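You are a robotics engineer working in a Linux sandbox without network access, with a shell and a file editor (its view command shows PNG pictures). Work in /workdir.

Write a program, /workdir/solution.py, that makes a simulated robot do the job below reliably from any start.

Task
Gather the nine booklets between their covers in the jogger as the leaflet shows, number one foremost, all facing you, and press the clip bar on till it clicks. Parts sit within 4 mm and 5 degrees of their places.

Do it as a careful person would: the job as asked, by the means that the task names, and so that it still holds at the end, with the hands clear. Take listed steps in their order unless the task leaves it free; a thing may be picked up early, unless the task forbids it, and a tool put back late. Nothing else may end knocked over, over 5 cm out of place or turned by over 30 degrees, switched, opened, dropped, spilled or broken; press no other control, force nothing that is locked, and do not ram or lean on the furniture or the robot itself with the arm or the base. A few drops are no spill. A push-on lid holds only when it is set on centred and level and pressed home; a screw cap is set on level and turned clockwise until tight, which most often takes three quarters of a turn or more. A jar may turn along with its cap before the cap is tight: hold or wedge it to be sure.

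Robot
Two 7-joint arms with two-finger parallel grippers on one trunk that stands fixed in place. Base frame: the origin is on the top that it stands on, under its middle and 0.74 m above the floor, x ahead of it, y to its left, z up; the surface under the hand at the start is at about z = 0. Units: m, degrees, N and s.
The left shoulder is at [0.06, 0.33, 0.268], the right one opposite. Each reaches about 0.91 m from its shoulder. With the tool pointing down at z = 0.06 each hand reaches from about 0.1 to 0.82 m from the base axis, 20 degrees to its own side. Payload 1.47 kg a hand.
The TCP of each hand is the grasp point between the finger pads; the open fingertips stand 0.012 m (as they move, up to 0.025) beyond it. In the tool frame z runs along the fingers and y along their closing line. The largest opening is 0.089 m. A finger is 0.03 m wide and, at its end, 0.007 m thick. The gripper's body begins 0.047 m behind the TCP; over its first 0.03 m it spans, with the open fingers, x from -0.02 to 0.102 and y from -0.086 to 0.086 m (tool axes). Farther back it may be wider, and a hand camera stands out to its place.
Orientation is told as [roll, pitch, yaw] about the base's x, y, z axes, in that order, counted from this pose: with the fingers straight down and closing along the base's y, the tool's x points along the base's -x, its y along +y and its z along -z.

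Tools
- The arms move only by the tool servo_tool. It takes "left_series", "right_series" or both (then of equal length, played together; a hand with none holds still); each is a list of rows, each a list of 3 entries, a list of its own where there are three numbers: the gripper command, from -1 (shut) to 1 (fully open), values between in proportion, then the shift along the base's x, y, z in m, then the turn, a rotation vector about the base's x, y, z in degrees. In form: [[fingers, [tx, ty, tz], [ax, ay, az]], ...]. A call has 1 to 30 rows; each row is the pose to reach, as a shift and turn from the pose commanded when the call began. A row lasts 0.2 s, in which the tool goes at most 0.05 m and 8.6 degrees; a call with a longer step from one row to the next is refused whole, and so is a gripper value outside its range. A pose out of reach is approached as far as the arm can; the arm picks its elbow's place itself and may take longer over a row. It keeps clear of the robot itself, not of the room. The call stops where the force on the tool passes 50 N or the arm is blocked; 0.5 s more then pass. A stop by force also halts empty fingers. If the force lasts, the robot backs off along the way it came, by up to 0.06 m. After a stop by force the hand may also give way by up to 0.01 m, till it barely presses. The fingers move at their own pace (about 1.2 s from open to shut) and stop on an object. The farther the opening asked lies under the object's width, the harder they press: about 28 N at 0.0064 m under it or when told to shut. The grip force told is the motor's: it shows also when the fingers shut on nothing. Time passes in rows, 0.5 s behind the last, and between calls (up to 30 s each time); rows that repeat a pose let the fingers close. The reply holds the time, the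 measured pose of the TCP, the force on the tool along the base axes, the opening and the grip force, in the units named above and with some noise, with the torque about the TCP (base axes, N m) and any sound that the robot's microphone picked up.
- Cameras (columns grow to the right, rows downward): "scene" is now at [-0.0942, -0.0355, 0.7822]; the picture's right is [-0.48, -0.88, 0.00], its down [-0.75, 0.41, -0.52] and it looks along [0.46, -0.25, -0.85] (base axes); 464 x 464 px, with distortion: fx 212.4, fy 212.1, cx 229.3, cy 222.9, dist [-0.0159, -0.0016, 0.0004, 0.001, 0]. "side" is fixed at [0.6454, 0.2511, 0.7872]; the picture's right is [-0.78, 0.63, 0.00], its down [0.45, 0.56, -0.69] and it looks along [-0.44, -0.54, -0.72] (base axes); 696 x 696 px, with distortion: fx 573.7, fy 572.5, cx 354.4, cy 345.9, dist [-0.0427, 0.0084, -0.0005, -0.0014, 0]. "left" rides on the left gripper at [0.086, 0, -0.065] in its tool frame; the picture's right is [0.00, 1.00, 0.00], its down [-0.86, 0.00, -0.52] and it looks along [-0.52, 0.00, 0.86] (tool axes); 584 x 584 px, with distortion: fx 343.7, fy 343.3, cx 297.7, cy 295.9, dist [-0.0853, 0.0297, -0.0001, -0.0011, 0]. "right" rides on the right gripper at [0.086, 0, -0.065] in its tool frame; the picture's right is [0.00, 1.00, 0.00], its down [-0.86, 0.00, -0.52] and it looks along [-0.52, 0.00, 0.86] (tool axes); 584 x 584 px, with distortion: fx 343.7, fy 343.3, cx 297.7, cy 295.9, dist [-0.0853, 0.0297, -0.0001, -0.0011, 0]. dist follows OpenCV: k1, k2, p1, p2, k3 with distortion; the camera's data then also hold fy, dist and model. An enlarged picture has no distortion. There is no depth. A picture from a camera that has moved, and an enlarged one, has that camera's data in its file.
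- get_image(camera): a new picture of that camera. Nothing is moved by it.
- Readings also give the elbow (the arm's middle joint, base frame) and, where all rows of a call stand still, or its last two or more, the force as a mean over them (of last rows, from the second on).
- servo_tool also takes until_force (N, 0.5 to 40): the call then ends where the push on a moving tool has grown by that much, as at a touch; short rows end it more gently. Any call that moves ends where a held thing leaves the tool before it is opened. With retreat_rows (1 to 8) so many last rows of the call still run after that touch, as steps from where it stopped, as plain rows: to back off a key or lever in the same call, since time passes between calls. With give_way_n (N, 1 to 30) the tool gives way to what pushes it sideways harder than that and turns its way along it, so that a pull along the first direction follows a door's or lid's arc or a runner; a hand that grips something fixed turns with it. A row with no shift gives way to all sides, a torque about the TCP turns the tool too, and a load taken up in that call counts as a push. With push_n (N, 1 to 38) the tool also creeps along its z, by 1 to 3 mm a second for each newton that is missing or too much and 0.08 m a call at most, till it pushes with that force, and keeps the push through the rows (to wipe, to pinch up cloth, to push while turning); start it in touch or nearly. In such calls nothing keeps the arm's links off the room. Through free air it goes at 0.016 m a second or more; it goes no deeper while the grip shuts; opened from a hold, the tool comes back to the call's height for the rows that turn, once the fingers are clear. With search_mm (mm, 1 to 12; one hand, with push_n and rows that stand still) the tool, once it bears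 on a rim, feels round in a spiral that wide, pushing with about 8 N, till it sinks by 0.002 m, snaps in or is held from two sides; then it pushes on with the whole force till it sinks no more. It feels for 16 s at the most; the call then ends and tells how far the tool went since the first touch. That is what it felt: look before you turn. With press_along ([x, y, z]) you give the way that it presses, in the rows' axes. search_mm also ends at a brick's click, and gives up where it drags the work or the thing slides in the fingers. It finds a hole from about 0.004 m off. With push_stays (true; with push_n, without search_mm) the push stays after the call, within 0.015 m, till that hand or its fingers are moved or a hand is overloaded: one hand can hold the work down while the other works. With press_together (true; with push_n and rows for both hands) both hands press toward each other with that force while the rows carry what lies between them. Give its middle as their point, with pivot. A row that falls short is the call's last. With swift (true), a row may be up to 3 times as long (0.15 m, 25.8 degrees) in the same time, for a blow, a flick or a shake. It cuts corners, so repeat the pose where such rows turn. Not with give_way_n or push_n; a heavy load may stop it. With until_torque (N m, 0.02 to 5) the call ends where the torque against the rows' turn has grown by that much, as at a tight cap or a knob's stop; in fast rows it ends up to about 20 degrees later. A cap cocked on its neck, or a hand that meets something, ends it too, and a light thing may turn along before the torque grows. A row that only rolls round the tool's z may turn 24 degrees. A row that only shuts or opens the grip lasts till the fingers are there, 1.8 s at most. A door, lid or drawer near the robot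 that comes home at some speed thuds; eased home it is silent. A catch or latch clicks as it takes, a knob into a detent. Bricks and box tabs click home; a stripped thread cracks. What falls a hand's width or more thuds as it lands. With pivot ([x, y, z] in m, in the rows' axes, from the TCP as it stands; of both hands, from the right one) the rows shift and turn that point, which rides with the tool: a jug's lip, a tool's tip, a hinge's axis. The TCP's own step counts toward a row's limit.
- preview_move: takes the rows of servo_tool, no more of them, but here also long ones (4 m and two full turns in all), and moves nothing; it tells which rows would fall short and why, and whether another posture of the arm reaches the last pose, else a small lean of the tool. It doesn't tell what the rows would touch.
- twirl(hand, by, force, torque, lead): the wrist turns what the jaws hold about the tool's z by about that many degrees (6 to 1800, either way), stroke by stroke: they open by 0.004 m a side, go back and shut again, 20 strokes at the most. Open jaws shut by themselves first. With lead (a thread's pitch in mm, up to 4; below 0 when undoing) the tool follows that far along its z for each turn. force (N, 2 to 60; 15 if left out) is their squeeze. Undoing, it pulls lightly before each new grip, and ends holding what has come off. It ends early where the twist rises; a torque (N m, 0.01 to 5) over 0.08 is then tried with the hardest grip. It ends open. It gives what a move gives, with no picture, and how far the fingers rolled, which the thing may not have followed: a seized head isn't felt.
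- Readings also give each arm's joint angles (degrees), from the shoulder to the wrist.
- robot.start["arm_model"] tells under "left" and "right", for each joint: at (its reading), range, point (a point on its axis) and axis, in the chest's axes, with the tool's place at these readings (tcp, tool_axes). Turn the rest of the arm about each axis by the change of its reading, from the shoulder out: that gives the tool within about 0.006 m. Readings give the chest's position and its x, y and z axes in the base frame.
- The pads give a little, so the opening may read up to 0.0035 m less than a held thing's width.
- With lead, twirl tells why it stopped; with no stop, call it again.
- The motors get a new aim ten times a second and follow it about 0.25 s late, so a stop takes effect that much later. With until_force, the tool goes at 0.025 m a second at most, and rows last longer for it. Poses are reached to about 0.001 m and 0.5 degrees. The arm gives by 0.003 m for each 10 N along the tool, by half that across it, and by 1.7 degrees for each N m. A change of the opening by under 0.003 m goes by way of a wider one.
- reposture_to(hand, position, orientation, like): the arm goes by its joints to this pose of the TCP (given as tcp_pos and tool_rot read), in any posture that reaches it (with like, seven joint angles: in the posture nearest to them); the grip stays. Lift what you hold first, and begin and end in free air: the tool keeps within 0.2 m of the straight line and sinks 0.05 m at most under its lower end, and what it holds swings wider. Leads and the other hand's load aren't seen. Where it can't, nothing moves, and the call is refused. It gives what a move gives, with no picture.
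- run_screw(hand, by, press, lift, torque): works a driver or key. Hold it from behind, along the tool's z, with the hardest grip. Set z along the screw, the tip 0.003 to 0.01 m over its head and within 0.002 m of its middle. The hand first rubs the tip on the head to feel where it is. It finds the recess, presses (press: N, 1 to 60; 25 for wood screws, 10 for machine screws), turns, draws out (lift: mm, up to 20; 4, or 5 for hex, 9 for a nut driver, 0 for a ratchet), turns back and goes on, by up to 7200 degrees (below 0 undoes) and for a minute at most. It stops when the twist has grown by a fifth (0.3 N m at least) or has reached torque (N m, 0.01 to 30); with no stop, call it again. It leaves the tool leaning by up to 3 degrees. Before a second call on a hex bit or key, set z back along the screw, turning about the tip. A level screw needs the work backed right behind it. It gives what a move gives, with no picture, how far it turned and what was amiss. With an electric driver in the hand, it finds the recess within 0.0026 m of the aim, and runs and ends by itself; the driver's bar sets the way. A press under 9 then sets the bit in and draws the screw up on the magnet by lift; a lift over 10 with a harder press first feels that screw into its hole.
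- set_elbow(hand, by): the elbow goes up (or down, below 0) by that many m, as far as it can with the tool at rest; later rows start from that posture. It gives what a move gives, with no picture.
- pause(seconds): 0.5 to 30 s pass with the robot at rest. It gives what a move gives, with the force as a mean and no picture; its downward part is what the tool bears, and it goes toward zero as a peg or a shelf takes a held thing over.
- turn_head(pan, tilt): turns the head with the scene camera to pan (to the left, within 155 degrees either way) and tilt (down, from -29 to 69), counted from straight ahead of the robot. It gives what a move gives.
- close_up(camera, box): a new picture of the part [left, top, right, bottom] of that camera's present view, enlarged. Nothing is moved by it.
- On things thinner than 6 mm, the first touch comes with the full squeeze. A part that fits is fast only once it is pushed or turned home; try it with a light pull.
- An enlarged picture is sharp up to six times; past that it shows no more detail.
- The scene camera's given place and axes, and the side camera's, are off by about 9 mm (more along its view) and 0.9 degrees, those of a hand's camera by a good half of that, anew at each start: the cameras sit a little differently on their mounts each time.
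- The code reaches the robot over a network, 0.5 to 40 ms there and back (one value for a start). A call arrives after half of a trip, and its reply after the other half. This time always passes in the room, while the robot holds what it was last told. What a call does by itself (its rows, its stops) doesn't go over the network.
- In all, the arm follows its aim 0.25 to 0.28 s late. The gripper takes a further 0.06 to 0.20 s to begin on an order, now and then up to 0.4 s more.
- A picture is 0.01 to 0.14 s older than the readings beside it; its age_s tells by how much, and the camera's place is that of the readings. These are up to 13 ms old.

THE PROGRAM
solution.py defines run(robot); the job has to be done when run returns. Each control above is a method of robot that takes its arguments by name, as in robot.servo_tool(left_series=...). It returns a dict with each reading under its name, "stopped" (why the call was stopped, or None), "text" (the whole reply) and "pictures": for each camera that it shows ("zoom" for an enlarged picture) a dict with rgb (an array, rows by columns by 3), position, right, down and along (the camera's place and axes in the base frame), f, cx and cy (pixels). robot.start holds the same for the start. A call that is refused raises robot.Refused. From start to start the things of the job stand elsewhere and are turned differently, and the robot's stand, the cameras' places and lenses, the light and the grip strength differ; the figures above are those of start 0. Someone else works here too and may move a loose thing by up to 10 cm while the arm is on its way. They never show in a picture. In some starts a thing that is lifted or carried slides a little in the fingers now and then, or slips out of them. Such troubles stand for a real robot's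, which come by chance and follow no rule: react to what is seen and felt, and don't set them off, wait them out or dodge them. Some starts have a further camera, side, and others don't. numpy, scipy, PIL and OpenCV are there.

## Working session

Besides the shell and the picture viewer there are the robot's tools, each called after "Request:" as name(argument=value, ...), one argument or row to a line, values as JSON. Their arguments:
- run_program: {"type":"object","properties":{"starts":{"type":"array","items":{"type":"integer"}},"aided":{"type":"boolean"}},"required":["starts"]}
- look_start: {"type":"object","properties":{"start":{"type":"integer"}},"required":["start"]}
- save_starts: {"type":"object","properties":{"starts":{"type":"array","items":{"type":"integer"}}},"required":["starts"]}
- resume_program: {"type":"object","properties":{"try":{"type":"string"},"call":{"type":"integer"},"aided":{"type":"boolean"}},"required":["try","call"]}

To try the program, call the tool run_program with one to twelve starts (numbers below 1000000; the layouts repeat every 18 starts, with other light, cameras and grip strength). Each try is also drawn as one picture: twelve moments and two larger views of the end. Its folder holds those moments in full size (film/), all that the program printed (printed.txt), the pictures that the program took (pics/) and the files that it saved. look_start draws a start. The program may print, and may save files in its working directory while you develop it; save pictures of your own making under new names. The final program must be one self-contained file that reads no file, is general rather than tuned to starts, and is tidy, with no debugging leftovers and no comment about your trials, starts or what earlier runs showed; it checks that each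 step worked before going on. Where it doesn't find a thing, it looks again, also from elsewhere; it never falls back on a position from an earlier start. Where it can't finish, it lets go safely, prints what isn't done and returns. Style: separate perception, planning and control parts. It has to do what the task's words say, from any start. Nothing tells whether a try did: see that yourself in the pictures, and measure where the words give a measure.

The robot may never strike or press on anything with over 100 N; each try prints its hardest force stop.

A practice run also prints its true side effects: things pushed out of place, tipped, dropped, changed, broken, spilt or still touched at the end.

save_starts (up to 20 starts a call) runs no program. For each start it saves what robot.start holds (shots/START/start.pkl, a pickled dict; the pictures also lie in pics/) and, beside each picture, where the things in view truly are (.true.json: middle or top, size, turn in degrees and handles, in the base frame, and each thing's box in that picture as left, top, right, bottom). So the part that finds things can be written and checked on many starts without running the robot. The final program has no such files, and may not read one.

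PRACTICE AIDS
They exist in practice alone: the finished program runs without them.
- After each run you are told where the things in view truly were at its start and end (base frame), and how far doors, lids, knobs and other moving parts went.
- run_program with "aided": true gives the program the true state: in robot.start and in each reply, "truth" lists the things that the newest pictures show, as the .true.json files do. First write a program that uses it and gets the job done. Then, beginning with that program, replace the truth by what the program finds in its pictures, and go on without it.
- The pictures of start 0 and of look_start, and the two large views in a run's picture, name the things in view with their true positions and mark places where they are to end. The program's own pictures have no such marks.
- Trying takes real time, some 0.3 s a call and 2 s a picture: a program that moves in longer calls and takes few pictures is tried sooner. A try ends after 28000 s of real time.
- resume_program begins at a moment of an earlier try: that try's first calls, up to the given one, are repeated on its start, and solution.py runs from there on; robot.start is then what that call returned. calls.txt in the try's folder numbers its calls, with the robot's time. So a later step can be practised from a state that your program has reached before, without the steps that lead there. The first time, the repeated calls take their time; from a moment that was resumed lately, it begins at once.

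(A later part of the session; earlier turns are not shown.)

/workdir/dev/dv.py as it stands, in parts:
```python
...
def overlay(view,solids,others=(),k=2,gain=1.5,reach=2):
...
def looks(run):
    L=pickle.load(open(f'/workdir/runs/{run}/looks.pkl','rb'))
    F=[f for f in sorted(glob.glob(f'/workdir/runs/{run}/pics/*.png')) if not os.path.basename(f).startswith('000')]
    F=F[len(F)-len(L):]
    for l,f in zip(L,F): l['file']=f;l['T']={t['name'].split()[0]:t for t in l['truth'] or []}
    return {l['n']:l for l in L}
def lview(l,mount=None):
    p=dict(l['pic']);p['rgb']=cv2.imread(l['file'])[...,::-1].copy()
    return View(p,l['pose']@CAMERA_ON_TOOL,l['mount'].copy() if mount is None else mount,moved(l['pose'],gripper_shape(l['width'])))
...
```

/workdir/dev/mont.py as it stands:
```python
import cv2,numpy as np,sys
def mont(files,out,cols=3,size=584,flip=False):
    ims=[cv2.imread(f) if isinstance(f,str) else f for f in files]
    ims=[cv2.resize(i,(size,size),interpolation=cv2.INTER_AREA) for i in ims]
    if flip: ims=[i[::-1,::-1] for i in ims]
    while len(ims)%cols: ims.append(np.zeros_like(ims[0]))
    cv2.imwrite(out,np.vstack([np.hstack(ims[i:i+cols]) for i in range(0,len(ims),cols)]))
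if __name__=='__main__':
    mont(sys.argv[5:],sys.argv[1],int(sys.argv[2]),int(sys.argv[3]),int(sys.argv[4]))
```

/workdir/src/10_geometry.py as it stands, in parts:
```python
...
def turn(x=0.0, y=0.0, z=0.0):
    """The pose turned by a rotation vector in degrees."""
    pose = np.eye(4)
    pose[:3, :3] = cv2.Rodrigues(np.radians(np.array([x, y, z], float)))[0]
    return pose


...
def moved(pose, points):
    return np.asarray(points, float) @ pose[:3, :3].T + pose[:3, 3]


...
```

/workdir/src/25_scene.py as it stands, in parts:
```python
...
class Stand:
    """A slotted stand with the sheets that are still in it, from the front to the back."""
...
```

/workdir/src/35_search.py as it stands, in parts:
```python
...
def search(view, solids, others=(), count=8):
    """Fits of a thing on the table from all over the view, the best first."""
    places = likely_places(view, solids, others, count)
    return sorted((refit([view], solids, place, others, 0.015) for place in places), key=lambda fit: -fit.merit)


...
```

Request:
run_program(
  starts=[1,2,3,4,5,6,7,9,10,11],
  aided=true,
)

```text
start 1: the program ran to its end; ended at 90 s after 55 calls; force stops 0; side effects: none; picture: runs/012_start1/film.png
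truly, at the start (base frame, m): paper jogger middle [0.392, -0.206, 0.082], turned 107.0 degrees; back cover middle [0.304, -0.503, 0.113], turned -103.0 degrees; cells booklet middle [0.255, 0.051, 0.113], turned -98.0 degrees; tissues booklet middle [0.268, -0.495, 0.113], turned -103.0 degrees; computing booklet middle [0.326, 0.041, 0.113], turned -98.0 degrees; statistics booklet middle [0.198, -0.479, 0.113], turned -103.0 degrees; rainfall booklet middle [0.374, -0.518, 0.113], turned -103.0 degrees; chemistry booklet middle [0.183, 0.061, 0.113], turned -98.0 degrees; banking booklet middle [0.338, -0.51, 0.113], turned -103.0 degrees; biology booklet middle [0.29, 0.046, 0.113], turned -98.0 degrees; plants booklet middle [0.233, -0.487, 0.113], turned -103.0 degrees; front cover middle [0.219, 0.056, 0.113], turned -98.0 degrees; clip bar middle [0.242, -0.175, 0.011], turned -90.0 degrees; leaflet middle [0.655, -0.175, 0.133], turned -89.0 degrees; short slotted stand middle [0.247, 0.052, 0.024], turned -98.0 degrees
truly, at the end (base frame, m): paper jogger middle [0.392, -0.206, 0.082], turned 107.0 degrees; back cover middle [0.304, -0.503, 0.113], turned -103.0 degrees; cells booklet middle [0.255, 0.051, 0.113], turned -98.0 degrees; tissues booklet middle [0.268, -0.495, 0.113], turned -103.0 degrees; computing booklet middle [0.326, 0.041, 0.113], turned -98.0 degrees; statistics booklet middle [0.198, -0.479, 0.113], turned -103.0 degrees; rainfall booklet middle [0.374, -0.518, 0.113], turned -103.0 degrees; chemistry booklet middle [0.183, 0.061, 0.113], turned -98.0 degrees; banking booklet middle [0.338, -0.51, 0.113], turned -103.0 degrees; biology booklet middle [0.29, 0.046, 0.113], turned -98.0 degrees; plants booklet middle [0.233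, -0.487, 0.113], turned -103.0 degrees; front cover middle [0.219, 0.056, 0.113], turned -98.0 degrees; clip bar middle [0.242, -0.175, 0.011], turned -90.0 degrees; leaflet middle [0.655, -0.175, 0.133], turned -89.0 degrees
jogger: it could not be measured
jogger: it could not be measured
jogger: it could not be measured
Not done: gave up on the jogger

start 2: the program ran to its end; ended at 176 s after 111 calls; force stops 0; side effects: none; picture: runs/012_start2/film.png
truly, at the start (base frame, m): paper jogger middle [0.367, -0.122, 0.082], turned -84.0 degrees; back cover middle [0.436, -0.379, 0.113], turned -108.0 degrees; cells booklet middle [0.238, 0.11, 0.113], turned -107.0 degrees; tissues booklet middle [0.401, -0.368, 0.113], turned -108.0 degrees; computing booklet middle [0.307, 0.089, 0.113], turned -107.0 degrees; statistics booklet middle [0.333, -0.345, 0.113], turned -108.0 degrees; rainfall booklet middle [0.504, -0.402, 0.113], turned -108.0 degrees; chemistry booklet middle [0.169, 0.131, 0.113], turned -107.0 degrees; banking booklet middle [0.47, -0.391, 0.113], turned -108.0 degrees; biology booklet middle [0.273, 0.1, 0.113], turned -107.0 degrees; plants booklet middle [0.367, -0.356, 0.113], turned -108.0 degrees; front cover middle [0.204, 0.12, 0.113], turned -107.0 degrees; clip bar middle [0.19, -0.088, 0.011], turned -57.0 degrees; leaflet middle [0.632, -0.022, 0.133], turned -90.0 degrees; long slotted stand middle [0.411, -0.371, 0.024], turned -108.0 degrees; short slotted stand middle [0.231, 0.112, 0.024], turned -107.0 degrees
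truly, at the end (base frame, m): paper jogger middle [0.367, -0.122, 0.082], turned -84.0 degrees; back cover middle [0.393, -0.12, 0.121], turned -84.0 degrees; cells booklet middle [0.391, -0.12, 0.122], turned -84.0 degrees; tissues booklet middle [0.388, -0.363, 0.113], turned -108.0 degrees; computing booklet middle [0.307, 0.089, 0.113], turned -107.0 degrees; statistics booklet middle [0.333, -0.345, 0.113], turned -108.0 degrees; rainfall booklet middle [0.504, -0.402, 0.113], turned -108.0 degrees; chemistry booklet middle [0.169, 0.131, 0.113], turned -107.0 degrees; banking booklet middle [0.47, -0.391, 0.113], turned -108.0 degrees; biology booklet middle [0.273, 0.099, 0.113], turned -107.0 degrees; plants booklet middle [0.367, -0.356, 0.113], turned -108.0 degrees; front cover middle [0.204, 0.12, 0.113], turned -107.0 degrees; clip bar middle [0.19, -0.088, 0.011], turned -57.0 degrees; long slotted stand middle [0.411, -0.371, 0.024], turned -108.0 degrees
booklet 8: stopped in row 8 (right hand): the held thing left the tool
booklet 8: it is not where it should be
booklet 8: it is not where it should be
booklet 8: it is not where it should be
booklet 8: it is not where it should be
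booklet 8: it is not where it should be
Not done: gave up on the booklet 8

start 3: the program ran to its end; ended at 425 s after 227 calls; force stops 0; side effects: none; picture: runs/012_start3/film.png
truly, at the start (base frame, m): paper jogger middle [0.337, -0.242, 0.082], turned 92.0 degrees; back cover middle [0.358, -0.499, 0.113], turned -77.0 degrees; cells booklet middle [0.274, 0.078, 0.113], turned -92.0 degrees; tissues booklet middle [0.323, -0.507, 0.113], turned -77.0 degrees; computing booklet middle [0.346, 0.075, 0.113], turned -92.0 degrees; statistics booklet middle [0.252, -0.524, 0.113], turned -77.0 degrees; rainfall booklet middle [0.428, -0.483, 0.113], turned -77.0 degrees; chemistry booklet middle [0.202, 0.081, 0.113], turned -92.0 degrees; banking booklet middle [0.393, -0.491, 0.113], turned -77.0 degrees; biology booklet middle [0.31, 0.076, 0.113], turned -92.0 degrees; plants booklet middle [0.288, -0.515, 0.113], turned -77.0 degrees; front cover middle [0.239, 0.079, 0.113], turned -92.0 degrees; clip bar middle [0.197, -0.184, 0.011], turned -93.0 degrees; leaflet middle [0.628, -0.097, 0.133], turned -92.0 degrees; long slotted stand middle [0.332, -0.505, 0.024], turned -77.0 degrees; short slotted stand middle [0.266, 0.078, 0.024], turned -92.0 degrees
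truly, at the end (base frame, m): paper jogger middle [0.337, -0.242, 0.082], turned 92.0 degrees; back cover middle [0.332, -0.241, 0.128], turned 92.0 degrees; cells booklet middle [0.313, -0.241, 0.122], turned 92.0 degrees; tissues booklet middle [0.315, -0.241, 0.122], turned 92.0 degrees; computing booklet middle [0.317, -0.241, 0.123], turned 92.0 degrees; statistics booklet middle [0.319, -0.241, 0.124], turned 92.0 degrees; rainfall booklet middle [0.321, -0.241, 0.125], turned 92.0 degrees; chemistry booklet middle [0.323, -0.241, 0.125], turned 92.0 degrees; banking booklet middle [0.325, -0.241, 0.126], turned 92.0 degrees; biology booklet middle [0.327, -0.241, 0.127], turned 92.0 degrees; plants booklet middle [0.33, -0.241, 0.128], turned 92.0 degrees; front cover middle [0.311, -0.241, 0.121], turned 92.0 degrees; clip bar middle [0.289, -0.242, 0.215], turned -88.0 degrees; long slotted stand middle [0.332, -0.505, 0.024], turned -77.0 degrees

start 4: the program ran to its end; ended at 431 s after 243 calls; force stops 0; side effects: none; picture: runs/012_start4/film.png
truly, at the start (base frame, m): paper jogger middle [0.339, -0.173, 0.082], turned -93.0 degrees; back cover middle [0.312, -0.458, 0.113], turned -126.0 degrees; cells booklet middle [0.31, 0.063, 0.113], turned -77.0 degrees; tissues booklet middle [0.283, -0.437, 0.113], turned -126.0 degrees; computing booklet middle [0.38, 0.079, 0.113], turned -77.0 degrees; statistics booklet middle [0.225, -0.394, 0.113], turned -126.0 degrees; rainfall booklet middle [0.37, -0.501, 0.113], turned -126.0 degrees; chemistry booklet middle [0.24, 0.047, 0.113], turned -77.0 degrees; banking booklet middle [0.341, -0.48, 0.113], turned -126.0 degrees; biology booklet middle [0.345, 0.071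, 0.113], turned -77.0 degrees; plants booklet middle [0.254, -0.415, 0.113], turned -126.0 degrees; front cover middle [0.275, 0.055, 0.113], turned -77.0 degrees; clip bar middle [0.142, -0.095, 0.011], turned -99.0 degrees; leaflet middle [0.572, -0.209, 0.133], turned -95.0 degrees; short slotted stand middle [0.302, 0.061, 0.024], turned -77.0 degrees; long slotted stand middle [0.291, -0.443, 0.024], turned -126.0 degrees
truly, at the end (base frame, m): paper jogger middle [0.339, -0.173, 0.082], turned -93.0 degrees; back cover middle [0.365, -0.175, 0.121], turned -93.0 degrees; cells booklet middle [0.363, -0.174, 0.122], turned -93.0 degrees; tissues booklet middle [0.361, -0.174, 0.122], turned -93.0 degrees; computing booklet middle [0.359, -0.174, 0.123], turned -93.0 degrees; statistics booklet middle [0.357, -0.174, 0.124], turned -93.0 degrees; rainfall booklet middle [0.355, -0.174, 0.125], turned -93.0 degrees; chemistry booklet middle [0.353, -0.174, 0.125], turned -93.0 degrees; banking booklet middle [0.351, -0.174, 0.126], turned -93.0 degrees; biology booklet middle [0.349, -0.174, 0.127], turned -93.0 degrees; plants booklet middle [0.347, -0.174, 0.128], turned -93.0 degrees; front cover middle [0.345, -0.174, 0.128], turned -93.0 degrees; clip bar middle [0.387, -0.176, 0.215], turned -92.0 degrees; leaflet middle [0.572, -0.209, 0.133], turned -95.0 degrees; short slotted stand middle [0.302, 0.061, 0.024], turned -77.0 degrees; long slotted stand middle [0.291, -0.443, 0.024], turned -126.0 degrees
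booklet 4: it is not where it should be
booklet 1: it is not where it should be

start 5: the program ran to its end; ended at 513 s after 285 calls; force stops 0; side effects: none; picture: runs/012_start5/film.png
truly, at the start (base frame, m): paper jogger middle [0.376, -0.237, 0.082], turned -80.0 degrees; back cover middle [0.32, -0.502, 0.113], turned -114.0 degrees; cells booklet middle [0.295, 0.053, 0.113], turned -119.0 degrees; tissues booklet middle [0.287, -0.486, 0.113], turned -114.0 degrees; computing booklet middle [0.357, 0.018, 0.113], turned -119.0 degrees; statistics booklet middle [0.222, -0.457, 0.113], turned -114.0 degrees; rainfall booklet middle [0.386, -0.531, 0.113], turned -114.0 degrees; chemistry booklet middle [0.232, 0.088, 0.113], turned -119.0 degrees; banking booklet middle [0.353, -0.516, 0.113], turned -114.0 degrees; biology booklet middle [0.326, 0.036, 0.113], turned -119.0 degrees; plants booklet middle [0.254, -0.472, 0.113], turned -114.0 degrees; front cover middle [0.263, 0.071, 0.113], turned -119.0 degrees; clip bar middle [0.213, -0.261, 0.011], turned -112.0 degrees; leaflet middle [0.668, -0.168, 0.133], turned -95.0 degrees; short slotted stand middle [0.288, 0.057, 0.024], turned -119.0 degrees; long slotted stand middle [0.296, -0.491, 0.024], turned -114.0 degrees
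truly, at the end (base frame, m): paper jogger middle [0.376, -0.237, 0.082], turned -80.0 degrees; back cover middle [0.4, -0.234, 0.122], turned -80.0 degrees; cells booklet middle [0.398, -0.234, 0.122], turned -80.0 degrees; tissues booklet middle [0.396, -0.235, 0.123], turned -80.0 degrees; computing booklet middle [0.394, -0.235, 0.124], turned -80.0 degrees; statistics booklet middle [0.392, -0.236, 0.125], turned -80.0 degrees; rainfall booklet middle [0.39, -0.236, 0.125], turned -80.0 degrees; chemistry booklet middle [0.388, -0.236, 0.126], turned -80.0 degrees; banking booklet middle [0.386, -0.237, 0.127], turned -80.0 degrees; biology booklet middle [0.384, -0.237, 0.128], turned -80.0 degrees; plants booklet middle [0.39, -0.249, 0.143], turned -112.0 degrees; front cover middle [0.377, -0.238, 0.13], turned -81.0 degrees; clip bar middle [0.433, -0.226, 0.227], turned -76.0 degrees; leaflet middle [0.668, -0.168, 0.133], turned -95.0 degrees; long slotted stand middle [0.296, -0.491, 0.024], turned -114.0 degrees
booklet 6: stopped in row 7 (right hand): the held thing left the tool
booklet 1 settle it is not where it should be
clip bar: stopped in row 7 (right hand): the held thing left the tool
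clip bar: it did not click
clip bar: it did not click
clip bar: it did not click
clip bar: it did not click
clip bar: what the hand holds could not be made out
Not done: gave up on the clip bar

start 6: the program ran to its end; ended at 93 s after 55 calls; force stops 0; side effects: none; picture: runs/012_start6/film.png
truly, at the start (base frame, m): paper jogger middle [0.277, -0.202, 0.082], turned -90.0 degrees; back cover middle [0.373, -0.417, 0.113], turned -88.0 degrees; cells booklet middle [0.252, 0.088, 0.113], turned -91.0 degrees; tissues booklet middle [0.336, -0.418, 0.113], turned -88.0 degrees; computing booklet middle [0.324, 0.087, 0.113], turned -91.0 degrees; statistics booklet middle [0.264, -0.419, 0.113], turned -88.0 degrees; rainfall booklet middle [0.444, -0.415, 0.113], turned -88.0 degrees; chemistry booklet middle [0.18, 0.09, 0.113], turned -91.0 degrees; banking booklet middle [0.408, -0.416, 0.113], turned -88.0 degrees; biology booklet middle [0.288, 0.088, 0.113], turned -91.0 degrees; plants booklet middle [0.3, -0.419, 0.113], turned -88.0 degrees; front cover middle [0.216, 0.089, 0.113], turned -91.0 degrees; clip bar middle [0.106, -0.164, 0.011], turned -58.0 degrees; leaflet middle [0.546, -0.026, 0.133], turned -78.0 degrees; long slotted stand middle [0.346, -0.417, 0.024], turned -88.0 degrees; short slotted stand middle [0.244, 0.089, 0.024], turned -91.0 degrees
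truly, at the end (base frame, m): paper jogger middle [0.277, -0.202, 0.082], turned -90.0 degrees; back cover middle [0.373, -0.417, 0.113], turned -88.0 degrees; cells booklet middle [0.252, 0.088, 0.113], turned -91.0 degrees; tissues booklet middle [0.336, -0.418, 0.113], turned -88.0 degrees; computing booklet middle [0.324, 0.087, 0.113], turned -91.0 degrees; statistics booklet middle [0.264, -0.419, 0.113], turned -88.0 degrees; rainfall booklet middle [0.444, -0.415, 0.113], turned -88.0 degrees; chemistry booklet middle [0.18, 0.09, 0.113], turned -91.0 degrees; banking booklet middle [0.408, -0.416, 0.113], turned -88.0 degrees; biology booklet middle [0.288, 0.088, 0.113], turned -91.0 degrees; plants booklet middle [0.3, -0.419, 0.113], turned -88.0 degrees; front cover middle [0.216, 0.089, 0.113], turned -91.0 degrees; clip bar middle [0.106, -0.164, 0.011], turned -58.0 degrees
jogger: it could not be measured
jogger: it could not be measured
jogger: it could not be measured
Not done: gave up on the jogger

start 7: the program ran to its end; ended at 437 s after 253 calls; force stops 0; side effects: none; picture: runs/012_start7/film.png
truly, at the start (base frame, m): paper jogger middle [0.318, -0.188, 0.082], turned -75.0 degrees; back cover middle [0.37, -0.43, 0.113], turned -83.0 degrees; cells booklet middle [0.307, 0.072, 0.113], turned -98.0 degrees; tissues booklet middle [0.333, -0.434, 0.113], turned -83.0 degrees; computing booklet middle [0.378, 0.062, 0.113], turned -98.0 degrees; statistics booklet middle [0.262, -0.443, 0.113], turned -83.0 degrees; rainfall booklet middle [0.441, -0.421, 0.113], turned -83.0 degrees; chemistry booklet middle [0.236, 0.083, 0.113], turned -98.0 degrees; banking booklet middle [0.405, -0.425, 0.113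], turned -83.0 degrees; biology booklet middle [0.343, 0.067, 0.113], turned -98.0 degrees; plants booklet middle [0.298, -0.439, 0.113], turned -83.0 degrees; front cover middle [0.272, 0.077, 0.113], turned -98.0 degrees; clip bar middle [0.109, -0.162, 0.011], turned -97.0 degrees; leaflet middle [0.57, -0.069, 0.133], turned -95.0 degrees; long slotted stand middle [0.343, -0.433, 0.024], turned -83.0 degrees; short slotted stand middle [0.299, 0.073, 0.024], turned -98.0 degrees
truly, at the end (base frame, m): paper jogger middle [0.318, -0.188, 0.082], turned -75.0 degrees; back cover middle [0.341, -0.18, 0.121], turned -75.0 degrees; cells booklet middle [0.339, -0.18, 0.122], turned -75.0 degrees; tissues booklet middle [0.337, -0.181, 0.123], turned -75.0 degrees; computing booklet middle [0.335, -0.181, 0.124], turned -75.0 degrees; statistics booklet middle [0.333, -0.182, 0.124], turned -75.0 degrees; rainfall booklet middle [0.331, -0.182, 0.125], turned -75.0 degrees; chemistry booklet middle [0.332, -0.168, 0.141], turned -45.0 degrees; banking booklet middle [0.327, -0.183, 0.127], turned -75.0 degrees; biology booklet middle [0.325, -0.184, 0.127], turned -75.0 degrees; plants booklet middle [0.323, -0.184, 0.128], turned -75.0 degrees; front cover middle [0.324, -0.171, 0.144], turned -44.0 degrees; clip bar middle [0.374, -0.175, 0.228], turned -78.0 degrees; leaflet middle [0.57, -0.069, 0.133], turned -95.0 degrees; short slotted stand middle [0.299, 0.073, 0.024], turned -98.0 degrees; long slotted stand middle [0.343, -0.433, 0.024], turned -83.0 degrees
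booklet 4 settle it is not where it should be
front cover settle it is not where it should be
clip bar: it did not click
clip bar: what the hand holds could not be made out
clip bar: what the hand holds could not be made out
clip bar: what the hand holds could not be made out
clip bar: what the hand holds could not be made out
clip bar: what the hand holds could not be made out
Not done: gave up on the clip bar

start 9: the program ran to its end; ended at 90 s after 55 calls; force stops 0; side effects: none; picture: runs/012_start9/film.png
truly, at the start (base frame, m): paper jogger middle [0.364, -0.194, 0.082], turned 92.0 degrees; back cover middle [0.332, -0.451, 0.113], turned -56.0 degrees; cells booklet middle [0.244, 0.052, 0.113], turned -107.0 degrees; tissues booklet middle [0.301, -0.472, 0.113], turned -56.0 degrees; computing booklet middle [0.312, 0.031, 0.113], turned -107.0 degrees; statistics booklet middle [0.241, -0.511, 0.113], turned -56.0 degrees; rainfall booklet middle [0.391, -0.412, 0.113], turned -56.0 degrees; chemistry booklet middle [0.175, 0.074, 0.113], turned -107.0 degrees; banking booklet middle [0.361, -0.432, 0.113], turned -56.0 degrees; biology booklet middle [0.278, 0.042, 0.113], turned -107.0 degrees; plants booklet middle [0.271, -0.492, 0.113], turned -56.0 degrees; front cover middle [0.21, 0.063, 0.113], turned -107.0 degrees; clip bar middle [0.177, -0.151, 0.011], turned -96.0 degrees; long slotted stand middle [0.31, -0.466, 0.024], turned -56.0 degrees; short slotted stand middle [0.236, 0.055, 0.024], turned -107.0 degrees; leaflet middle [0.661, -0.333, 0.133], turned -83.0 degrees
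truly, at the end (base frame, m): paper jogger middle [0.364, -0.194, 0.082], turned 92.0 degrees; back cover middle [0.332, -0.451, 0.113], turned -56.0 degrees; cells booklet middle [0.244, 0.052, 0.113], turned -107.0 degrees; tissues booklet middle [0.301, -0.472, 0.113], turned -56.0 degrees; computing booklet middle [0.312, 0.031, 0.113], turned -107.0 degrees; statistics booklet middle [0.241, -0.511, 0.113], turned -56.0 degrees; rainfall booklet middle [0.391, -0.412, 0.113], turned -56.0 degrees; chemistry booklet middle [0.175, 0.074, 0.113], turned -107.0 degrees; banking booklet middle [0.361, -0.432, 0.113], turned -56.0 degrees; biology booklet middle [0.278, 0.042, 0.113], turned -107.0 degrees; plants booklet middle [0.271, -0.492, 0.113], turned -56.0 degrees; front cover middle [0.21, 0.063, 0.113], turned -107.0 degrees; clip bar middle [0.177, -0.151, 0.011], turned -96.0 degrees
jogger: it could not be measured
jogger: it could not be measured
jogger: it could not be measured
Not done: gave up on the jogger

start 10: the program crashed; ended at 477 s after 265 calls; force stops 0; side effects: none; picture: runs/012_start10/film.png
truly, at the start (base frame, m): paper jogger middle [0.385, -0.176, 0.082], turned -179.0 degrees; back cover middle [0.351, -0.425, 0.113], turned -64.0 degrees; cells booklet middle [0.222, 0.047, 0.113], turned -110.0 degrees; tissues booklet middle [0.319, -0.441, 0.113], turned -64.0 degrees; computing booklet middle [0.29, 0.022, 0.113], turned -110.0 degrees; statistics booklet middle [0.254, -0.472, 0.113], turned -64.0 degrees; rainfall booklet middle [0.416, -0.394, 0.113], turned -64.0 degrees; chemistry booklet middle [0.154, 0.071, 0.113], turned -110.0 degrees; banking booklet middle [0.384, -0.41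, 0.113], turned -64.0 degrees; biology booklet middle [0.256, 0.034, 0.113], turned -110.0 degrees; plants booklet middle [0.286, -0.456, 0.113], turned -64.0 degrees; front cover middle [0.189, 0.058, 0.113], turned -110.0 degrees; clip bar middle [0.246, -0.167, 0.011], turned -88.0 degrees; long slotted stand middle [0.328, -0.437, 0.024], turned -64.0 degrees; leaflet middle [0.665, -0.311, 0.133], turned -94.0 degrees; short slotted stand middle [0.215, 0.049, 0.024], turned -110.0 degrees
truly, at the end (base frame, m): paper jogger middle [0.385, -0.177, 0.082], turned -179.0 degrees; back cover middle [0.386, -0.183, 0.128], turned -179.0 degrees; cells booklet middle [0.386, -0.201, 0.122], turned -179.0 degrees; tissues booklet middle [0.385, -0.199, 0.122], turned -179.0 degrees; computing booklet middle [0.385, -0.197, 0.123], turned -179.0 degrees; statistics booklet middle [0.385, -0.195, 0.124], turned -179.0 degrees; rainfall booklet middle [0.387, -0.193, 0.125], turned -179.0 degrees; chemistry booklet middle [0.386, -0.191, 0.125], turned -179.0 degrees; banking booklet middle [0.384, -0.189, 0.126], turned -179.0 degrees; biology booklet middle [0.385, -0.187, 0.127], turned -179.0 degrees; plants booklet middle [0.386, -0.184, 0.128], turned -179.0 degrees; front cover middle [0.385, -0.203, 0.121], turned -179.0 degrees; clip bar middle [0.249, -0.225, 0.011], turned -88.0 degrees; long slotted stand middle [0.328, -0.437, 0.024], turned -64.0 degrees; short slotted stand middle [0.215, 0.049, 0.024], turned -110.0 degrees
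booklet 4: it is not where it should be
booklet 4: a stand could not be made out
clip bar: the hand met something
clip bar: the hand met something
clip bar: the hand fell short
clip bar: the hand met something
clip bar: the hand fell short
clip bar: the hand met something
Not done: gave up on the clip bar
Traceback (most recent call last):
  File "solution.py", line 1177, in run
    _run(t)
    ~~~~^^^
  File "solution.py", line 1135, in run
    job.withdraw()
    ~~~~~~~~~~~~^^
  File "solution.py", line 1126, in withdraw
    arm.rise(SAFE_HEIGHT + 0.05)
    ~~~~~~~~^^^^^^^^^^^^^^^^^^^^
  File "solution.py", line 855, in rise
    self.move(shift(z=height - self.aim[2, 3]) @ self.aim, rest=0)
    ~~~~~~~~~^^^^^^^^^^^^^^^^^^^^^^^^^^^^^^^^^^^^^^^^^^^^^^^^^^^^^
  File "solution.py", line 835, in move
    return any(self._servo(poses[first:first + 30], **options) for first in range(0, len(poses), 30))
  File "solution.py", line 835, in <genexpr>
    return any(self._servo(poses[first:first + 30], **options) for first in range(0, len(poses), 30))
               ~~~~~~~~~~~^^^^^^^^^^^^^^^^^^^^^^^^^^^^^^^^^^^^
  File "solution.py", line 817, in _servo
    self._arrive(poses[-1], stopped)
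    ~~~~~~~~~~~~^^^^^^^^^^^^^^^^^^^^
  File "solution.py", line 824, in _arrive
    raise Trouble(stopped.split(";")[0] or "the hand fell short")
<run_path>.Trouble: the hand fell short

start 11: the program ran to its end; ended at 495 s after 275 calls; force stops 0; side effects: none; picture: runs/012_start11/film.png
truly, at the start (base frame, m): paper jogger middle [0.298, -0.131, 0.082], turned -101.0 degrees; back cover middle [0.364, -0.39, 0.113], turned -86.0 degrees; cells booklet middle [0.341, 0.159, 0.113], turned -83.0 degrees; tissues booklet middle [0.328, -0.393, 0.113], turned -86.0 degrees; computing booklet middle [0.413, 0.167, 0.113], turned -83.0 degrees; statistics booklet middle [0.256, -0.398, 0.113], turned -86.0 degrees; rainfall booklet middle [0.436, -0.385, 0.113], turned -86.0 degrees; chemistry booklet middle [0.27, 0.151, 0.113], turned -83.0 degrees; banking booklet middle [0.4, -0.388, 0.113], turned -86.0 degrees; biology booklet middle [0.377, 0.163, 0.113], turned -83.0 degrees; plants booklet middle [0.292, -0.399, 0.113], turned -86.0 degrees; front cover middle [0.306, 0.155, 0.113], turned -83.0 degrees; clip bar middle [0.115, -0.065, 0.011], turned -66.0 degrees; leaflet middle [0.598, -0.192, 0.133], turned -98.0 degrees; short slotted stand middle [0.333, 0.158, 0.024], turned -83.0 degrees
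truly, at the end (base frame, m): paper jogger middle [0.298, -0.131, 0.082], turned -101.0 degrees; back cover middle [0.324, -0.135, 0.121], turned -101.0 degrees; cells booklet middle [0.322, -0.134, 0.122], turned -101.0 degrees; tissues booklet middle [0.32, -0.134, 0.123], turned -101.0 degrees; computing booklet middle [0.318, -0.134, 0.123], turned -101.0 degrees; statistics booklet middle [0.316, -0.133, 0.124], turned -101.0 degrees; rainfall booklet middle [0.314, -0.133, 0.125], turned -101.0 degrees; chemistry booklet middle [0.312, -0.132, 0.126], turned -101.0 degrees; banking booklet middle [0.31, -0.132, 0.126], turned -101.0 degrees; biology booklet middle [0.308, -0.132, 0.127], turned -101.0 degrees; plants booklet middle [0.314, -0.118, 0.142], turned -74.0 degrees; front cover middle [0.301, -0.131, 0.13], turned -99.0 degrees; clip bar middle [0.353, -0.146, 0.229], turned -104.0 degrees; leaflet middle [0.598, -0.192, 0.133], turned -98.0 degrees; short slotted stand middle [0.333, 0.158, 0.024], turned -83.0 degrees; long slotted stand middle [0.338, -0.392, 0.024], turned -86.0 degrees
booklet 1 settle it is not where it should be
clip bar: it did not click
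clip bar: it did not click
clip bar: it did not click
clip bar: it did not click
clip bar: it did not click
clip bar: it did not click
Not done: gave up on the clip bar
```

```bash
cd /workdir; F='s/Fit(values=array//g; s/support=\(0\...\)[0-9]*/\1/g; s/  */ /g'; for s in 1 2 3 4 5 6 7 9 10 11; do grep -m1 '^# jogger' runs/012_start$s/trace.txt | sed "$F; s/^/$s/"; done; for s in 2 3 4 5 7 10 11; do grep '^# colours' runs/012_start$s/trace.txt | sed "s/, /,/g;s/  */ /g" | cut -c11-215; done; for s in 3 4 5 7 10 11; do echo "-- $s"; grep '^#' runs/012_start$s/trace.txt | grep -B1 -A3 regrip | grep -v -e regrip -e tint -e '^--' | sed "$F" | tr '\n' ' '; echo; done
```

```text
1# jogger ([ 0.3882, -0.1934, 106.2819]), 0.34, count=4063) [ 0.0151 0.0147 0.0009 2.4243 -1.9376 -0.4999]
2# jogger ([ 0.3669, -0.1225, -84.7321]), 0.77, count=4130) [ 0.0014 -0.0021 0.0036 -0.5206 -0.0046 0.0491]
3# jogger ([ 0.3373, -0.2415, 92.1301]), 0.83, count=4079) [-0.0023 -0.002 -0.0048 0.1308 -0.1567 -0.0855]
4# jogger ([ 0.3386, -0.1732, -92.3968]), 0.77, count=4012) [-0.0011 0.0018 0.0021 -0.4286 -0.0998 0.0774]
5# jogger ([ 0.3762, -0.2368, -80.2581]), 0.76, count=4157) [ 0.0008 -0.0012 0.0025 0.1282 0.0759 0.3741]
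6# jogger ([ 0.2695, -0.2051, -91.0179]), 0.41, count=3980) [ 0.0049 0.0016 0.0032 0.7182 -0.7399 0.5998]
7# jogger ([ 0.3174, -0.1874, -74.7902]), 0.74, count=4139) [-0.0004 -0.0024 0.0028 -0.0918 0.1881 0.0281]
9# jogger ([ 0.3712, -0.2011, 91.3825]), 0.41, count=4072) [ 0.0047 0.0015 -0.0026 -0.4969 -0.5554 0.4016]
10# jogger ([ 0.3846, -0.176 , -179.1264]), 0.74, count=3865) [ 0.0019 -0.0005 -0.0137 0.0581 -0.5422 0.3185]
11# jogger ([ 0.2978, -0.1311, -100.6302]), 0.77, count=3856) [-0.0028 0.0037 0.0056 0.0911 0.1309 0.0943]
[[109,108,97],[113,79,52],[184,113,117],[100,66,119],[47,70,109],[38,94,85],[66,119,60],[180,148,31],[213,112,39],[150,46,38],[136,127,95]] [0.05 0.03 0.03 0.03 0.08 0.05 0.06 0.25 0.05 0.08 0.08] [ 4 9 2 
[[81,75,54],[98,68,44],[165,99,100],[48,26,48],[38,57,88],[40,90,79],[56,99,49],[171,140,31],[91,44,13],[124,38,30],[100,97,87]] [0.09 0.08 0.13 0.25 0.15 0.17 0.11 0.18 0.12 0.34 0.28] [ 4 9 2 10 7 5 6 0 
[[88,86,78],[97,68,44],[151,90,94],[90,59,106],[39,59,89],[32,76,68],[59,102,52],[149,120,26],[192,99,36],[119,35,28],[196,181,145]] [0.03 0.06 0.01 0.06 0.07 0.03 0.07 0.05 0.05 0.08 0.04] [ 6 10 1 8 3 4 
[[96,95,89],[110,78,54],[163,99,106],[97,65,120],[40,61,99],[35,82,76],[64,115,61],[160,131,33],[210,110,43],[126,38,33],[108,102,75]] [0.1 0.33 0.1 0.1 0.12 0.05 0.02 0.02 0.02 0.01 0.02] [ 6 10 1 8 3 4 9
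[[100,100,89],[101,72,46],[163,102,102],[94,64,109],[42,63,95],[39,91,79],[63,111,55],[172,143,33],[201,106,38],[130,41,33],[204,193,149]] [0.04 0.04 0.04 0.03 0.01 0.03 0.02 0.03 0.02 0.04 0.04] [ 4 9 2 0
[[114,111,86],[115,84,58],[204,130,138],[100,70,128],[52,82,130],[53,123,114],[67,125,65],[216,185,48],[216,118,45],[161,52,45],[128,132,123]] [0.03 0.19 0.02 0.03 0.04 0.06 0.04 0.05 0.29 0.09 0.13] [ 6 0
[[98,110,112],[89,72,55],[163,115,133],[83,64,129],[45,75,130],[36,96,97],[56,113,67],[162,152,42],[176,107,47],[127,46,43],[184,197,175]] [0.03 0.01 0.01 0.04 0.01 0.03 0. 0.02 0.04 0.01 0.02] [ 4 9 2 0 7
-- 3

-- 4

-- 5
# slide [ 1. -0.2 1.4] [-0.6 -3.6 -0. ] 0.79 337 # touch 22.2 # touch 22.1 # seat [ -0. -41.2 0.2] [-11. -0. -0.1] 0.52 205 
-- 7
# slide [-1.8 -0.1 7.7] [-0.5 2.4 -0.3] 0.84 330 # touch 22.2 # touch 22.3 # seat [ -0.3 -35.3 0. ] [-9.6 -0. -0.1] 0.45 200 # slide [-2.2 0.1 10. ] [-0.4 1.8 -0.1] 0.7 320 # touch 22.5 # touch 22.6 # seat [ -0.6 -40.1 0. ] [-11. -0. -0.1] 0.44 206 
-- 10

-- 11
# slide [ 2.5 -0.7 1.4] [ 0.2 6.5 -0.1] 0.85 199 # touch 22.0 # touch 22.2 # seat [ 0.1 -40.5 0.1] [-11. 0. -0.1] 0.62 160 
```

```bash
cd /workdir && cat >> dev/dv.py <<'E'
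import re
def trace(run): return open(f'/workdir/runs/{run}/trace.txt').read().split('\n')
def before(run,pat):
    "call numbers of the last picture before each note that matches"
    out=[];n=None
    for l in trace(run):
        if re.match(r'\d+ (get_image|close_up)',l): n=int(l.split()[0])
        elif re.search(pat,l): out.append((n,l))
    return out
def nums(l): return np.array([float(x) for x in re.findall(r'-?\d+\.\d*',l)])
E
python3 - <<'E'
import sys;sys.path.insert(0,'/workdir/dev')
from dv import *
import dv;dv.note=lambda*a:0
ims=[]
for r in ('012_start3','012_start10'):
    n,l=before(r,'# stand 5')[0];v=lview(looks(r)[n]);x=nums(l);st=Stand(5,x[:3]);st.rests=[a@turn(x=b) for a,b in zip(st.rests,x[3:8])];print(l)
    ims.append(overlay(v,st.solids,k=2,gain=1.2))
mont(ims,'v/a.png',2,960)
ims=[]
for r in ('012_start5','012_start7','012_start11'):
    for n,_ in before(r,'regrip'):
        l=looks(r)[n];ims.append(l['file'])
        c={k:moved(np.linalg.inv(l['pose']),t['centre']) for k,t in l['T'].items()}
        k=min(c,key=lambda k:np.linalg.norm(c[k]-(0,0,.1)));print(r,n,k,c[k],np.degrees(np.arctan2(c[k][0],c[k][2])).round(1))
mont(ims,'v/b.png',4,480)
cv2.imwrite('v/a.png',np.vstack([cv2.imread('v/a.png'),cv2.imread('v/b.png')]))
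E
```

```text
# stand 5 Fit(values=array([  0.2661,   0.078 , -92.2811,   0.0309,   0.2529,  -0.107 ,   0.4584,   0.372 ]), support=0.8040345821325648, count=1041)
# stand 5 Fit(values=array([   0.2143,    0.0491, -109.5231,   -0.102 ,    0.1306,   -0.2132,   -0.2524,   -0.3045]), support=0.9057632398753894, count=1284)
012_start5 197 plants [-0.0001 -0.0003  0.0988] -0.1
012_start7 139 chemistry [-0.0016  0.0005  0.0989] -0.9
012_start7 204 front [-0.0007  0.0005  0.0987] -0.4
012_start11 185 plants [ 0.0021 -0.0003  0.099 ] 1.2
```

View /workdir/v/a.png

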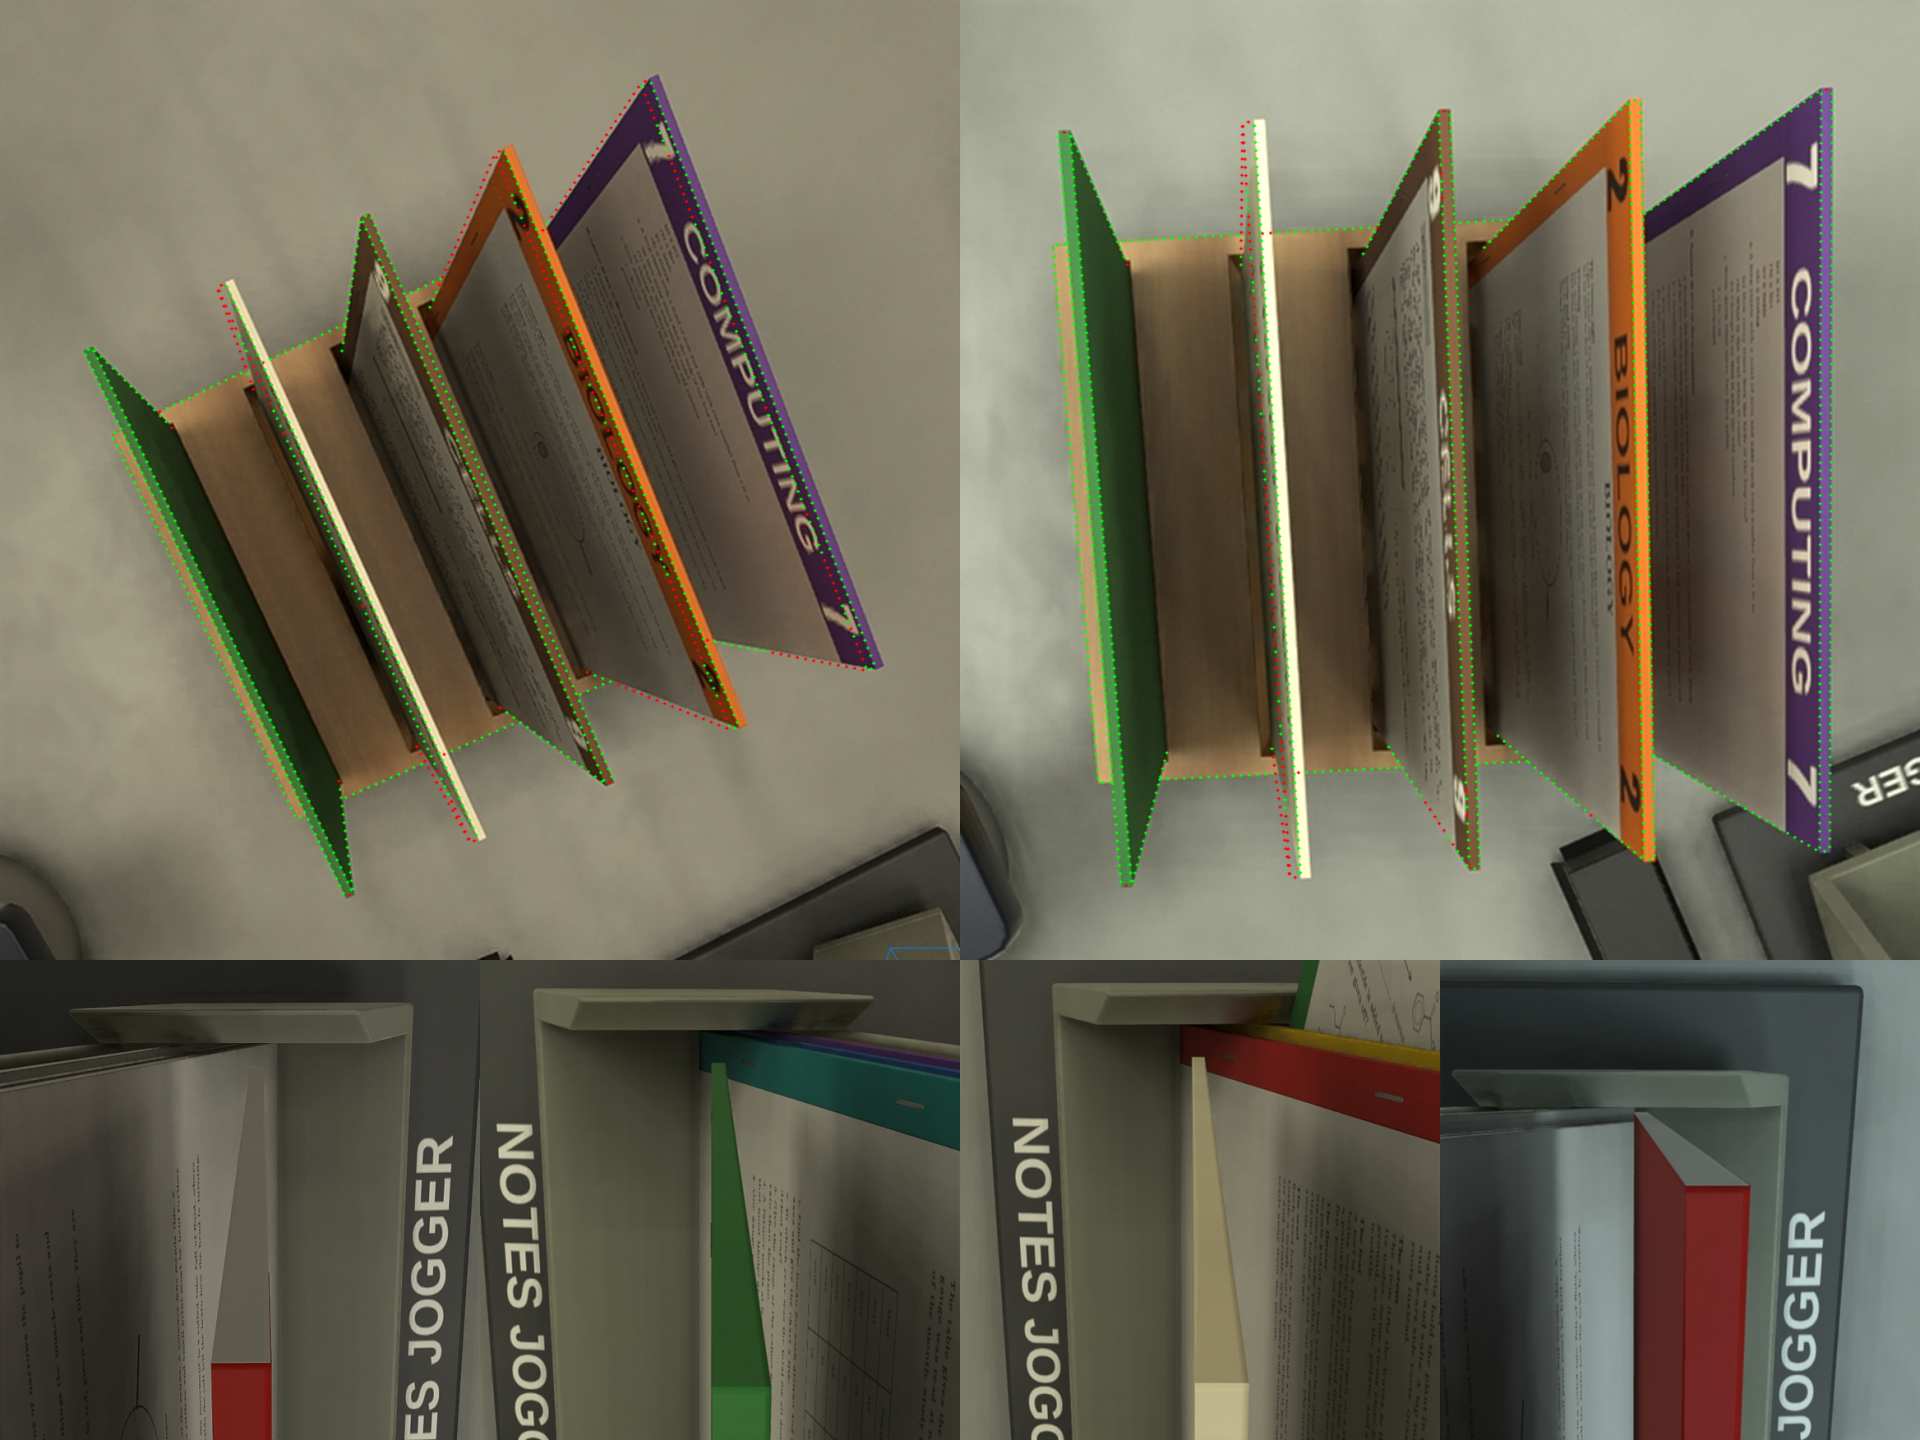

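```bash
cd /workdir && python3 - <<'E'
import sys;sys.path.insert(0,'/workdir/dev')
from dv import *
for s in (2,3,4,5,7,10,11):
    o=[]
    for n,l in looks(f'012_start{s}').items():
        if .0005<l['width']<.004:
            c={k:moved(np.linalg.inv(l['pose']),t['centre']) for k,t in l['T'].items()}
            k=min(c,key=lambda k:np.linalg.norm(c[k]-(0,0,.1)));o.append(f'{c[k][0]*1e3:.0f}/{np.linalg.norm(c[k])*1e3-99:.0f}')
    print(s,*o)
E
for s in 5 7; do grep -m1 -A3 regrip runs/012_start$s/trace.txt | cut -c1-170; done; grep -h "left the tool'" runs/012*/trace.txt | cut -c1-120; sed -n '/== bar/,$p' runs/012_start10/trace.txt | head -32 | cut -c1-250 | grep -v -e get_image -e 'bar Fit'
```

```text
2 -0/0 -0/-1
3 -1/-0 -1/-1 0/-0 -1/-0 -1/1 -0/0 -1/-0 -0/0 -1/-0 -0/-0 0/-1
4 0/1 0/-0 1/-0 -3/-1 -1/1 1/-0 -1/-1 -1/-1 0/-0 -1/1 -1/-0
5 1/1 1/-1 -2/10 1/1 -2/-0 1/-0 -0/-1 0/-1 1/1 -0/-0 -0/0
7 -1/0 -1/1 -1/-0 0/-0 -0/0 -0/4 -2/-0 -0/0 -1/-1 -1/-0 -1/-0
10 -0/-1 0/-1 -0/1 -0/-0 -1/-1 0/1 0/1 -1/0 -1/-1 0/1 0/-1
11 -1/1 -0/1 -1/1 -1/0 -1/1 -0/-0 -1/-0 -2/1 -1/0 2/0 -1/0
# regrip
198 servo r 353.4  [0.3885,-0.2385,0.267] [6.7,-3.2,98.1] [5.3,-9.9,21.7] [-0.23,-0.02,-0.52] 0.0026 24.9 [15,-21,-1,130,3,77,94]  
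199 servo r 356.2 {'until_force': 4} [0.3855,-0.2401,0.2507] [6.7,-3.2,97.4] [1.0,-0.4,1.8] [0.02,0.06,-0.11] 0.0026 24.4 [14,-21,-1,133,4,74,94] STOP ['stopped in row 11
# touch 22.2
# regrip
140 servo r 245.1  [0.334,-0.1781,0.2673] [-6.4,-1.3,-72.8] [0.0,14.2,26.6] [0.25,0.16,0.73] 0.0026 24.5 [29,-26,0,135,0,78,-78]  
141 servo r 248.3 {'until_force': 4} [0.3293,-0.1774,0.2484] [-6.3,-1.5,-72.3] [-1.0,0.9,1.9] [-0.03,-0.02,0.11] 0.0025 24.5 [29,-27,0,138,0,75,-78] STOP ['stopped in row
# touch 22.2
70 servo r 121.3  [0.414,-0.3719,0.393] [-4.7,0.2,-108.5] [0.1,-1.0,1.9] [-0.04,-0.1,-0.01] 0.0002 22.5 [-5,-18,-2,107,1
103 servo r 182.0  [0.234,-0.4603,0.3793] [4.6,0.1,65.5] [-1.7,-0.5,1.2] [-0.01,-0.06,0.01] 0.0 22.8 [-37,-45,1,128,-1,1
231 servo r 413.9  [0.2136,-0.26,0.2119] [0.5,-19.1,-112.2] [-0.6,-0.4,0.6] [-0.01,0.04,-0.05] 0.0002 15.4 [38,-50,0,158
# == bar
224 servo r 416.0  [0.387,-0.2225,0.3119] [-13.0,-0.1,-179.1] [0.2,-0.5,0.8] [0.0,-0.06,0.02] 0.0481 0.0 [20,-29,-8,132,9,75,10]  
225 repos r 417.6  [0.2274,-0.1806,0.4589] [-0.3,21.3,-175.6] [-0.2,-0.6,0.0] [0.0,0.01,0.01] 0.0481 0.1 [58,-54,1,124,-16,97,51]  
226 servo r 418.7  [0.2278,-0.1805,0.4586] [-0.1,21.1,-175.6] [-0.5,0.3,0.0] [-0.02,0.0,0.02] 0.0481 0.1 [58,-54,1,124,-16,97,51]  
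228 repos r 421.6  [0.2454,-0.1665,0.3331] [0.0,-20.1,-88.0] [-0.3,0.0,1.0] [0.02,0.01,0.02] 0.0481 0.0 [53,-33,1,128,-12,100,-39]  
229 preview_move {} ['every row is in reach']
# grip [  0. -20.   0.]
230 servo r 424.4  [0.2443,-0.1666,0.1034] [0.1,-20.0,-88.1] [-0.5,-0.3,0.2] [0.01,0.01,-0.02] 0.0481 0.1 [51,-20,1,158,-15,58,-31]  
232 servo r 426.9 {'until_force': 6} [0.246,-0.1668,0.077] [0.4,-20.0,-88.3] [-0.1,0.1,0.6] [-0.02,-0.01,0.0] 0.0481 0.1 [50,-15,2,160,-16,52,-29] STOP ['stopped in row 8 (right hand): touch']
#! clip bar: the hand met something
# == bar
233 servo r 428.0  [0.246,-0.1667,0.0771] [0.3,-20.0,-88.2] [0.8,0.0,-0.3] [-0.03,-0.01,0.02] 0.0481 0.0 [50,-15,1,160,-16,52,-29]  
234 servo r 430.4  [0.2461,-0.1647,0.2996] [0.1,-20.0,-88.5] [0.0,-0.1,-1.0] [0.03,0.01,-0.01] 0.0481 0.1 [50,-33,3,134,-11,94,-39]  
235 repos r 432.2  [0.2986,-0.2315,0.4586] [0.1,20.8,-75.5] [1.1,0.1,-0.5] [-0.02,-0.01,-0.03] 0.0481 0.0 [1,-36,0,112,21,108,-98]  
236 servo r 433.4  [0.2987,-0.2313,0.4586] [0.0,20.7,-75.6] [-0.7,-0.1,-0.6] [-0.04,0.03,-0.02] 0.0481 0.3 [1,-36,0,112,21,108,-98]  
238 repos r 435.5  [0.2484,-0.2238,0.3324] [-0.1,-19.9,-87.4] [-0.2,0.0,-0.3] [0.01,0.0,0.02] 0.0481 0.1 [46,-42,1,134,-14,101,-48]  
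239 preview_move {} ['every row is in reach']
# grip [  0. -20.   0.]
240 servo r 438.3  [0.2509,-0.2152,0.1114] [3.5,-19.9,-86.9] [-8.9,10.1,16.4] [-0.26,-1.47,0.77] 0.0488 2.3 [44,-32,2,166,-19,58,-36]  
242 servo r 439.8 {'until_force': 6} [0.2514,-0.2119,0.1097] [5.3,-20.1,-86.3] [-3.4,6.5,5.7] [-0.18,-0.6,0.44] 0.0484 1.5 [45,-32,3,167,-20,57,-35] STOP ['stopped in row 3 (right hand): touch']
#! clip bar: the hand met something
# == bar
243 servo r 440.9  [0.2513,-0.2118,0.1098] [5.2,-20.0,-86.4] [-5.4,5.1,4.8] [-0.22,-0.61,0.47] 0.0484 1.2 [45,-32,3,167,-20,57,-35]  
#! clip bar: the hand fell short
```

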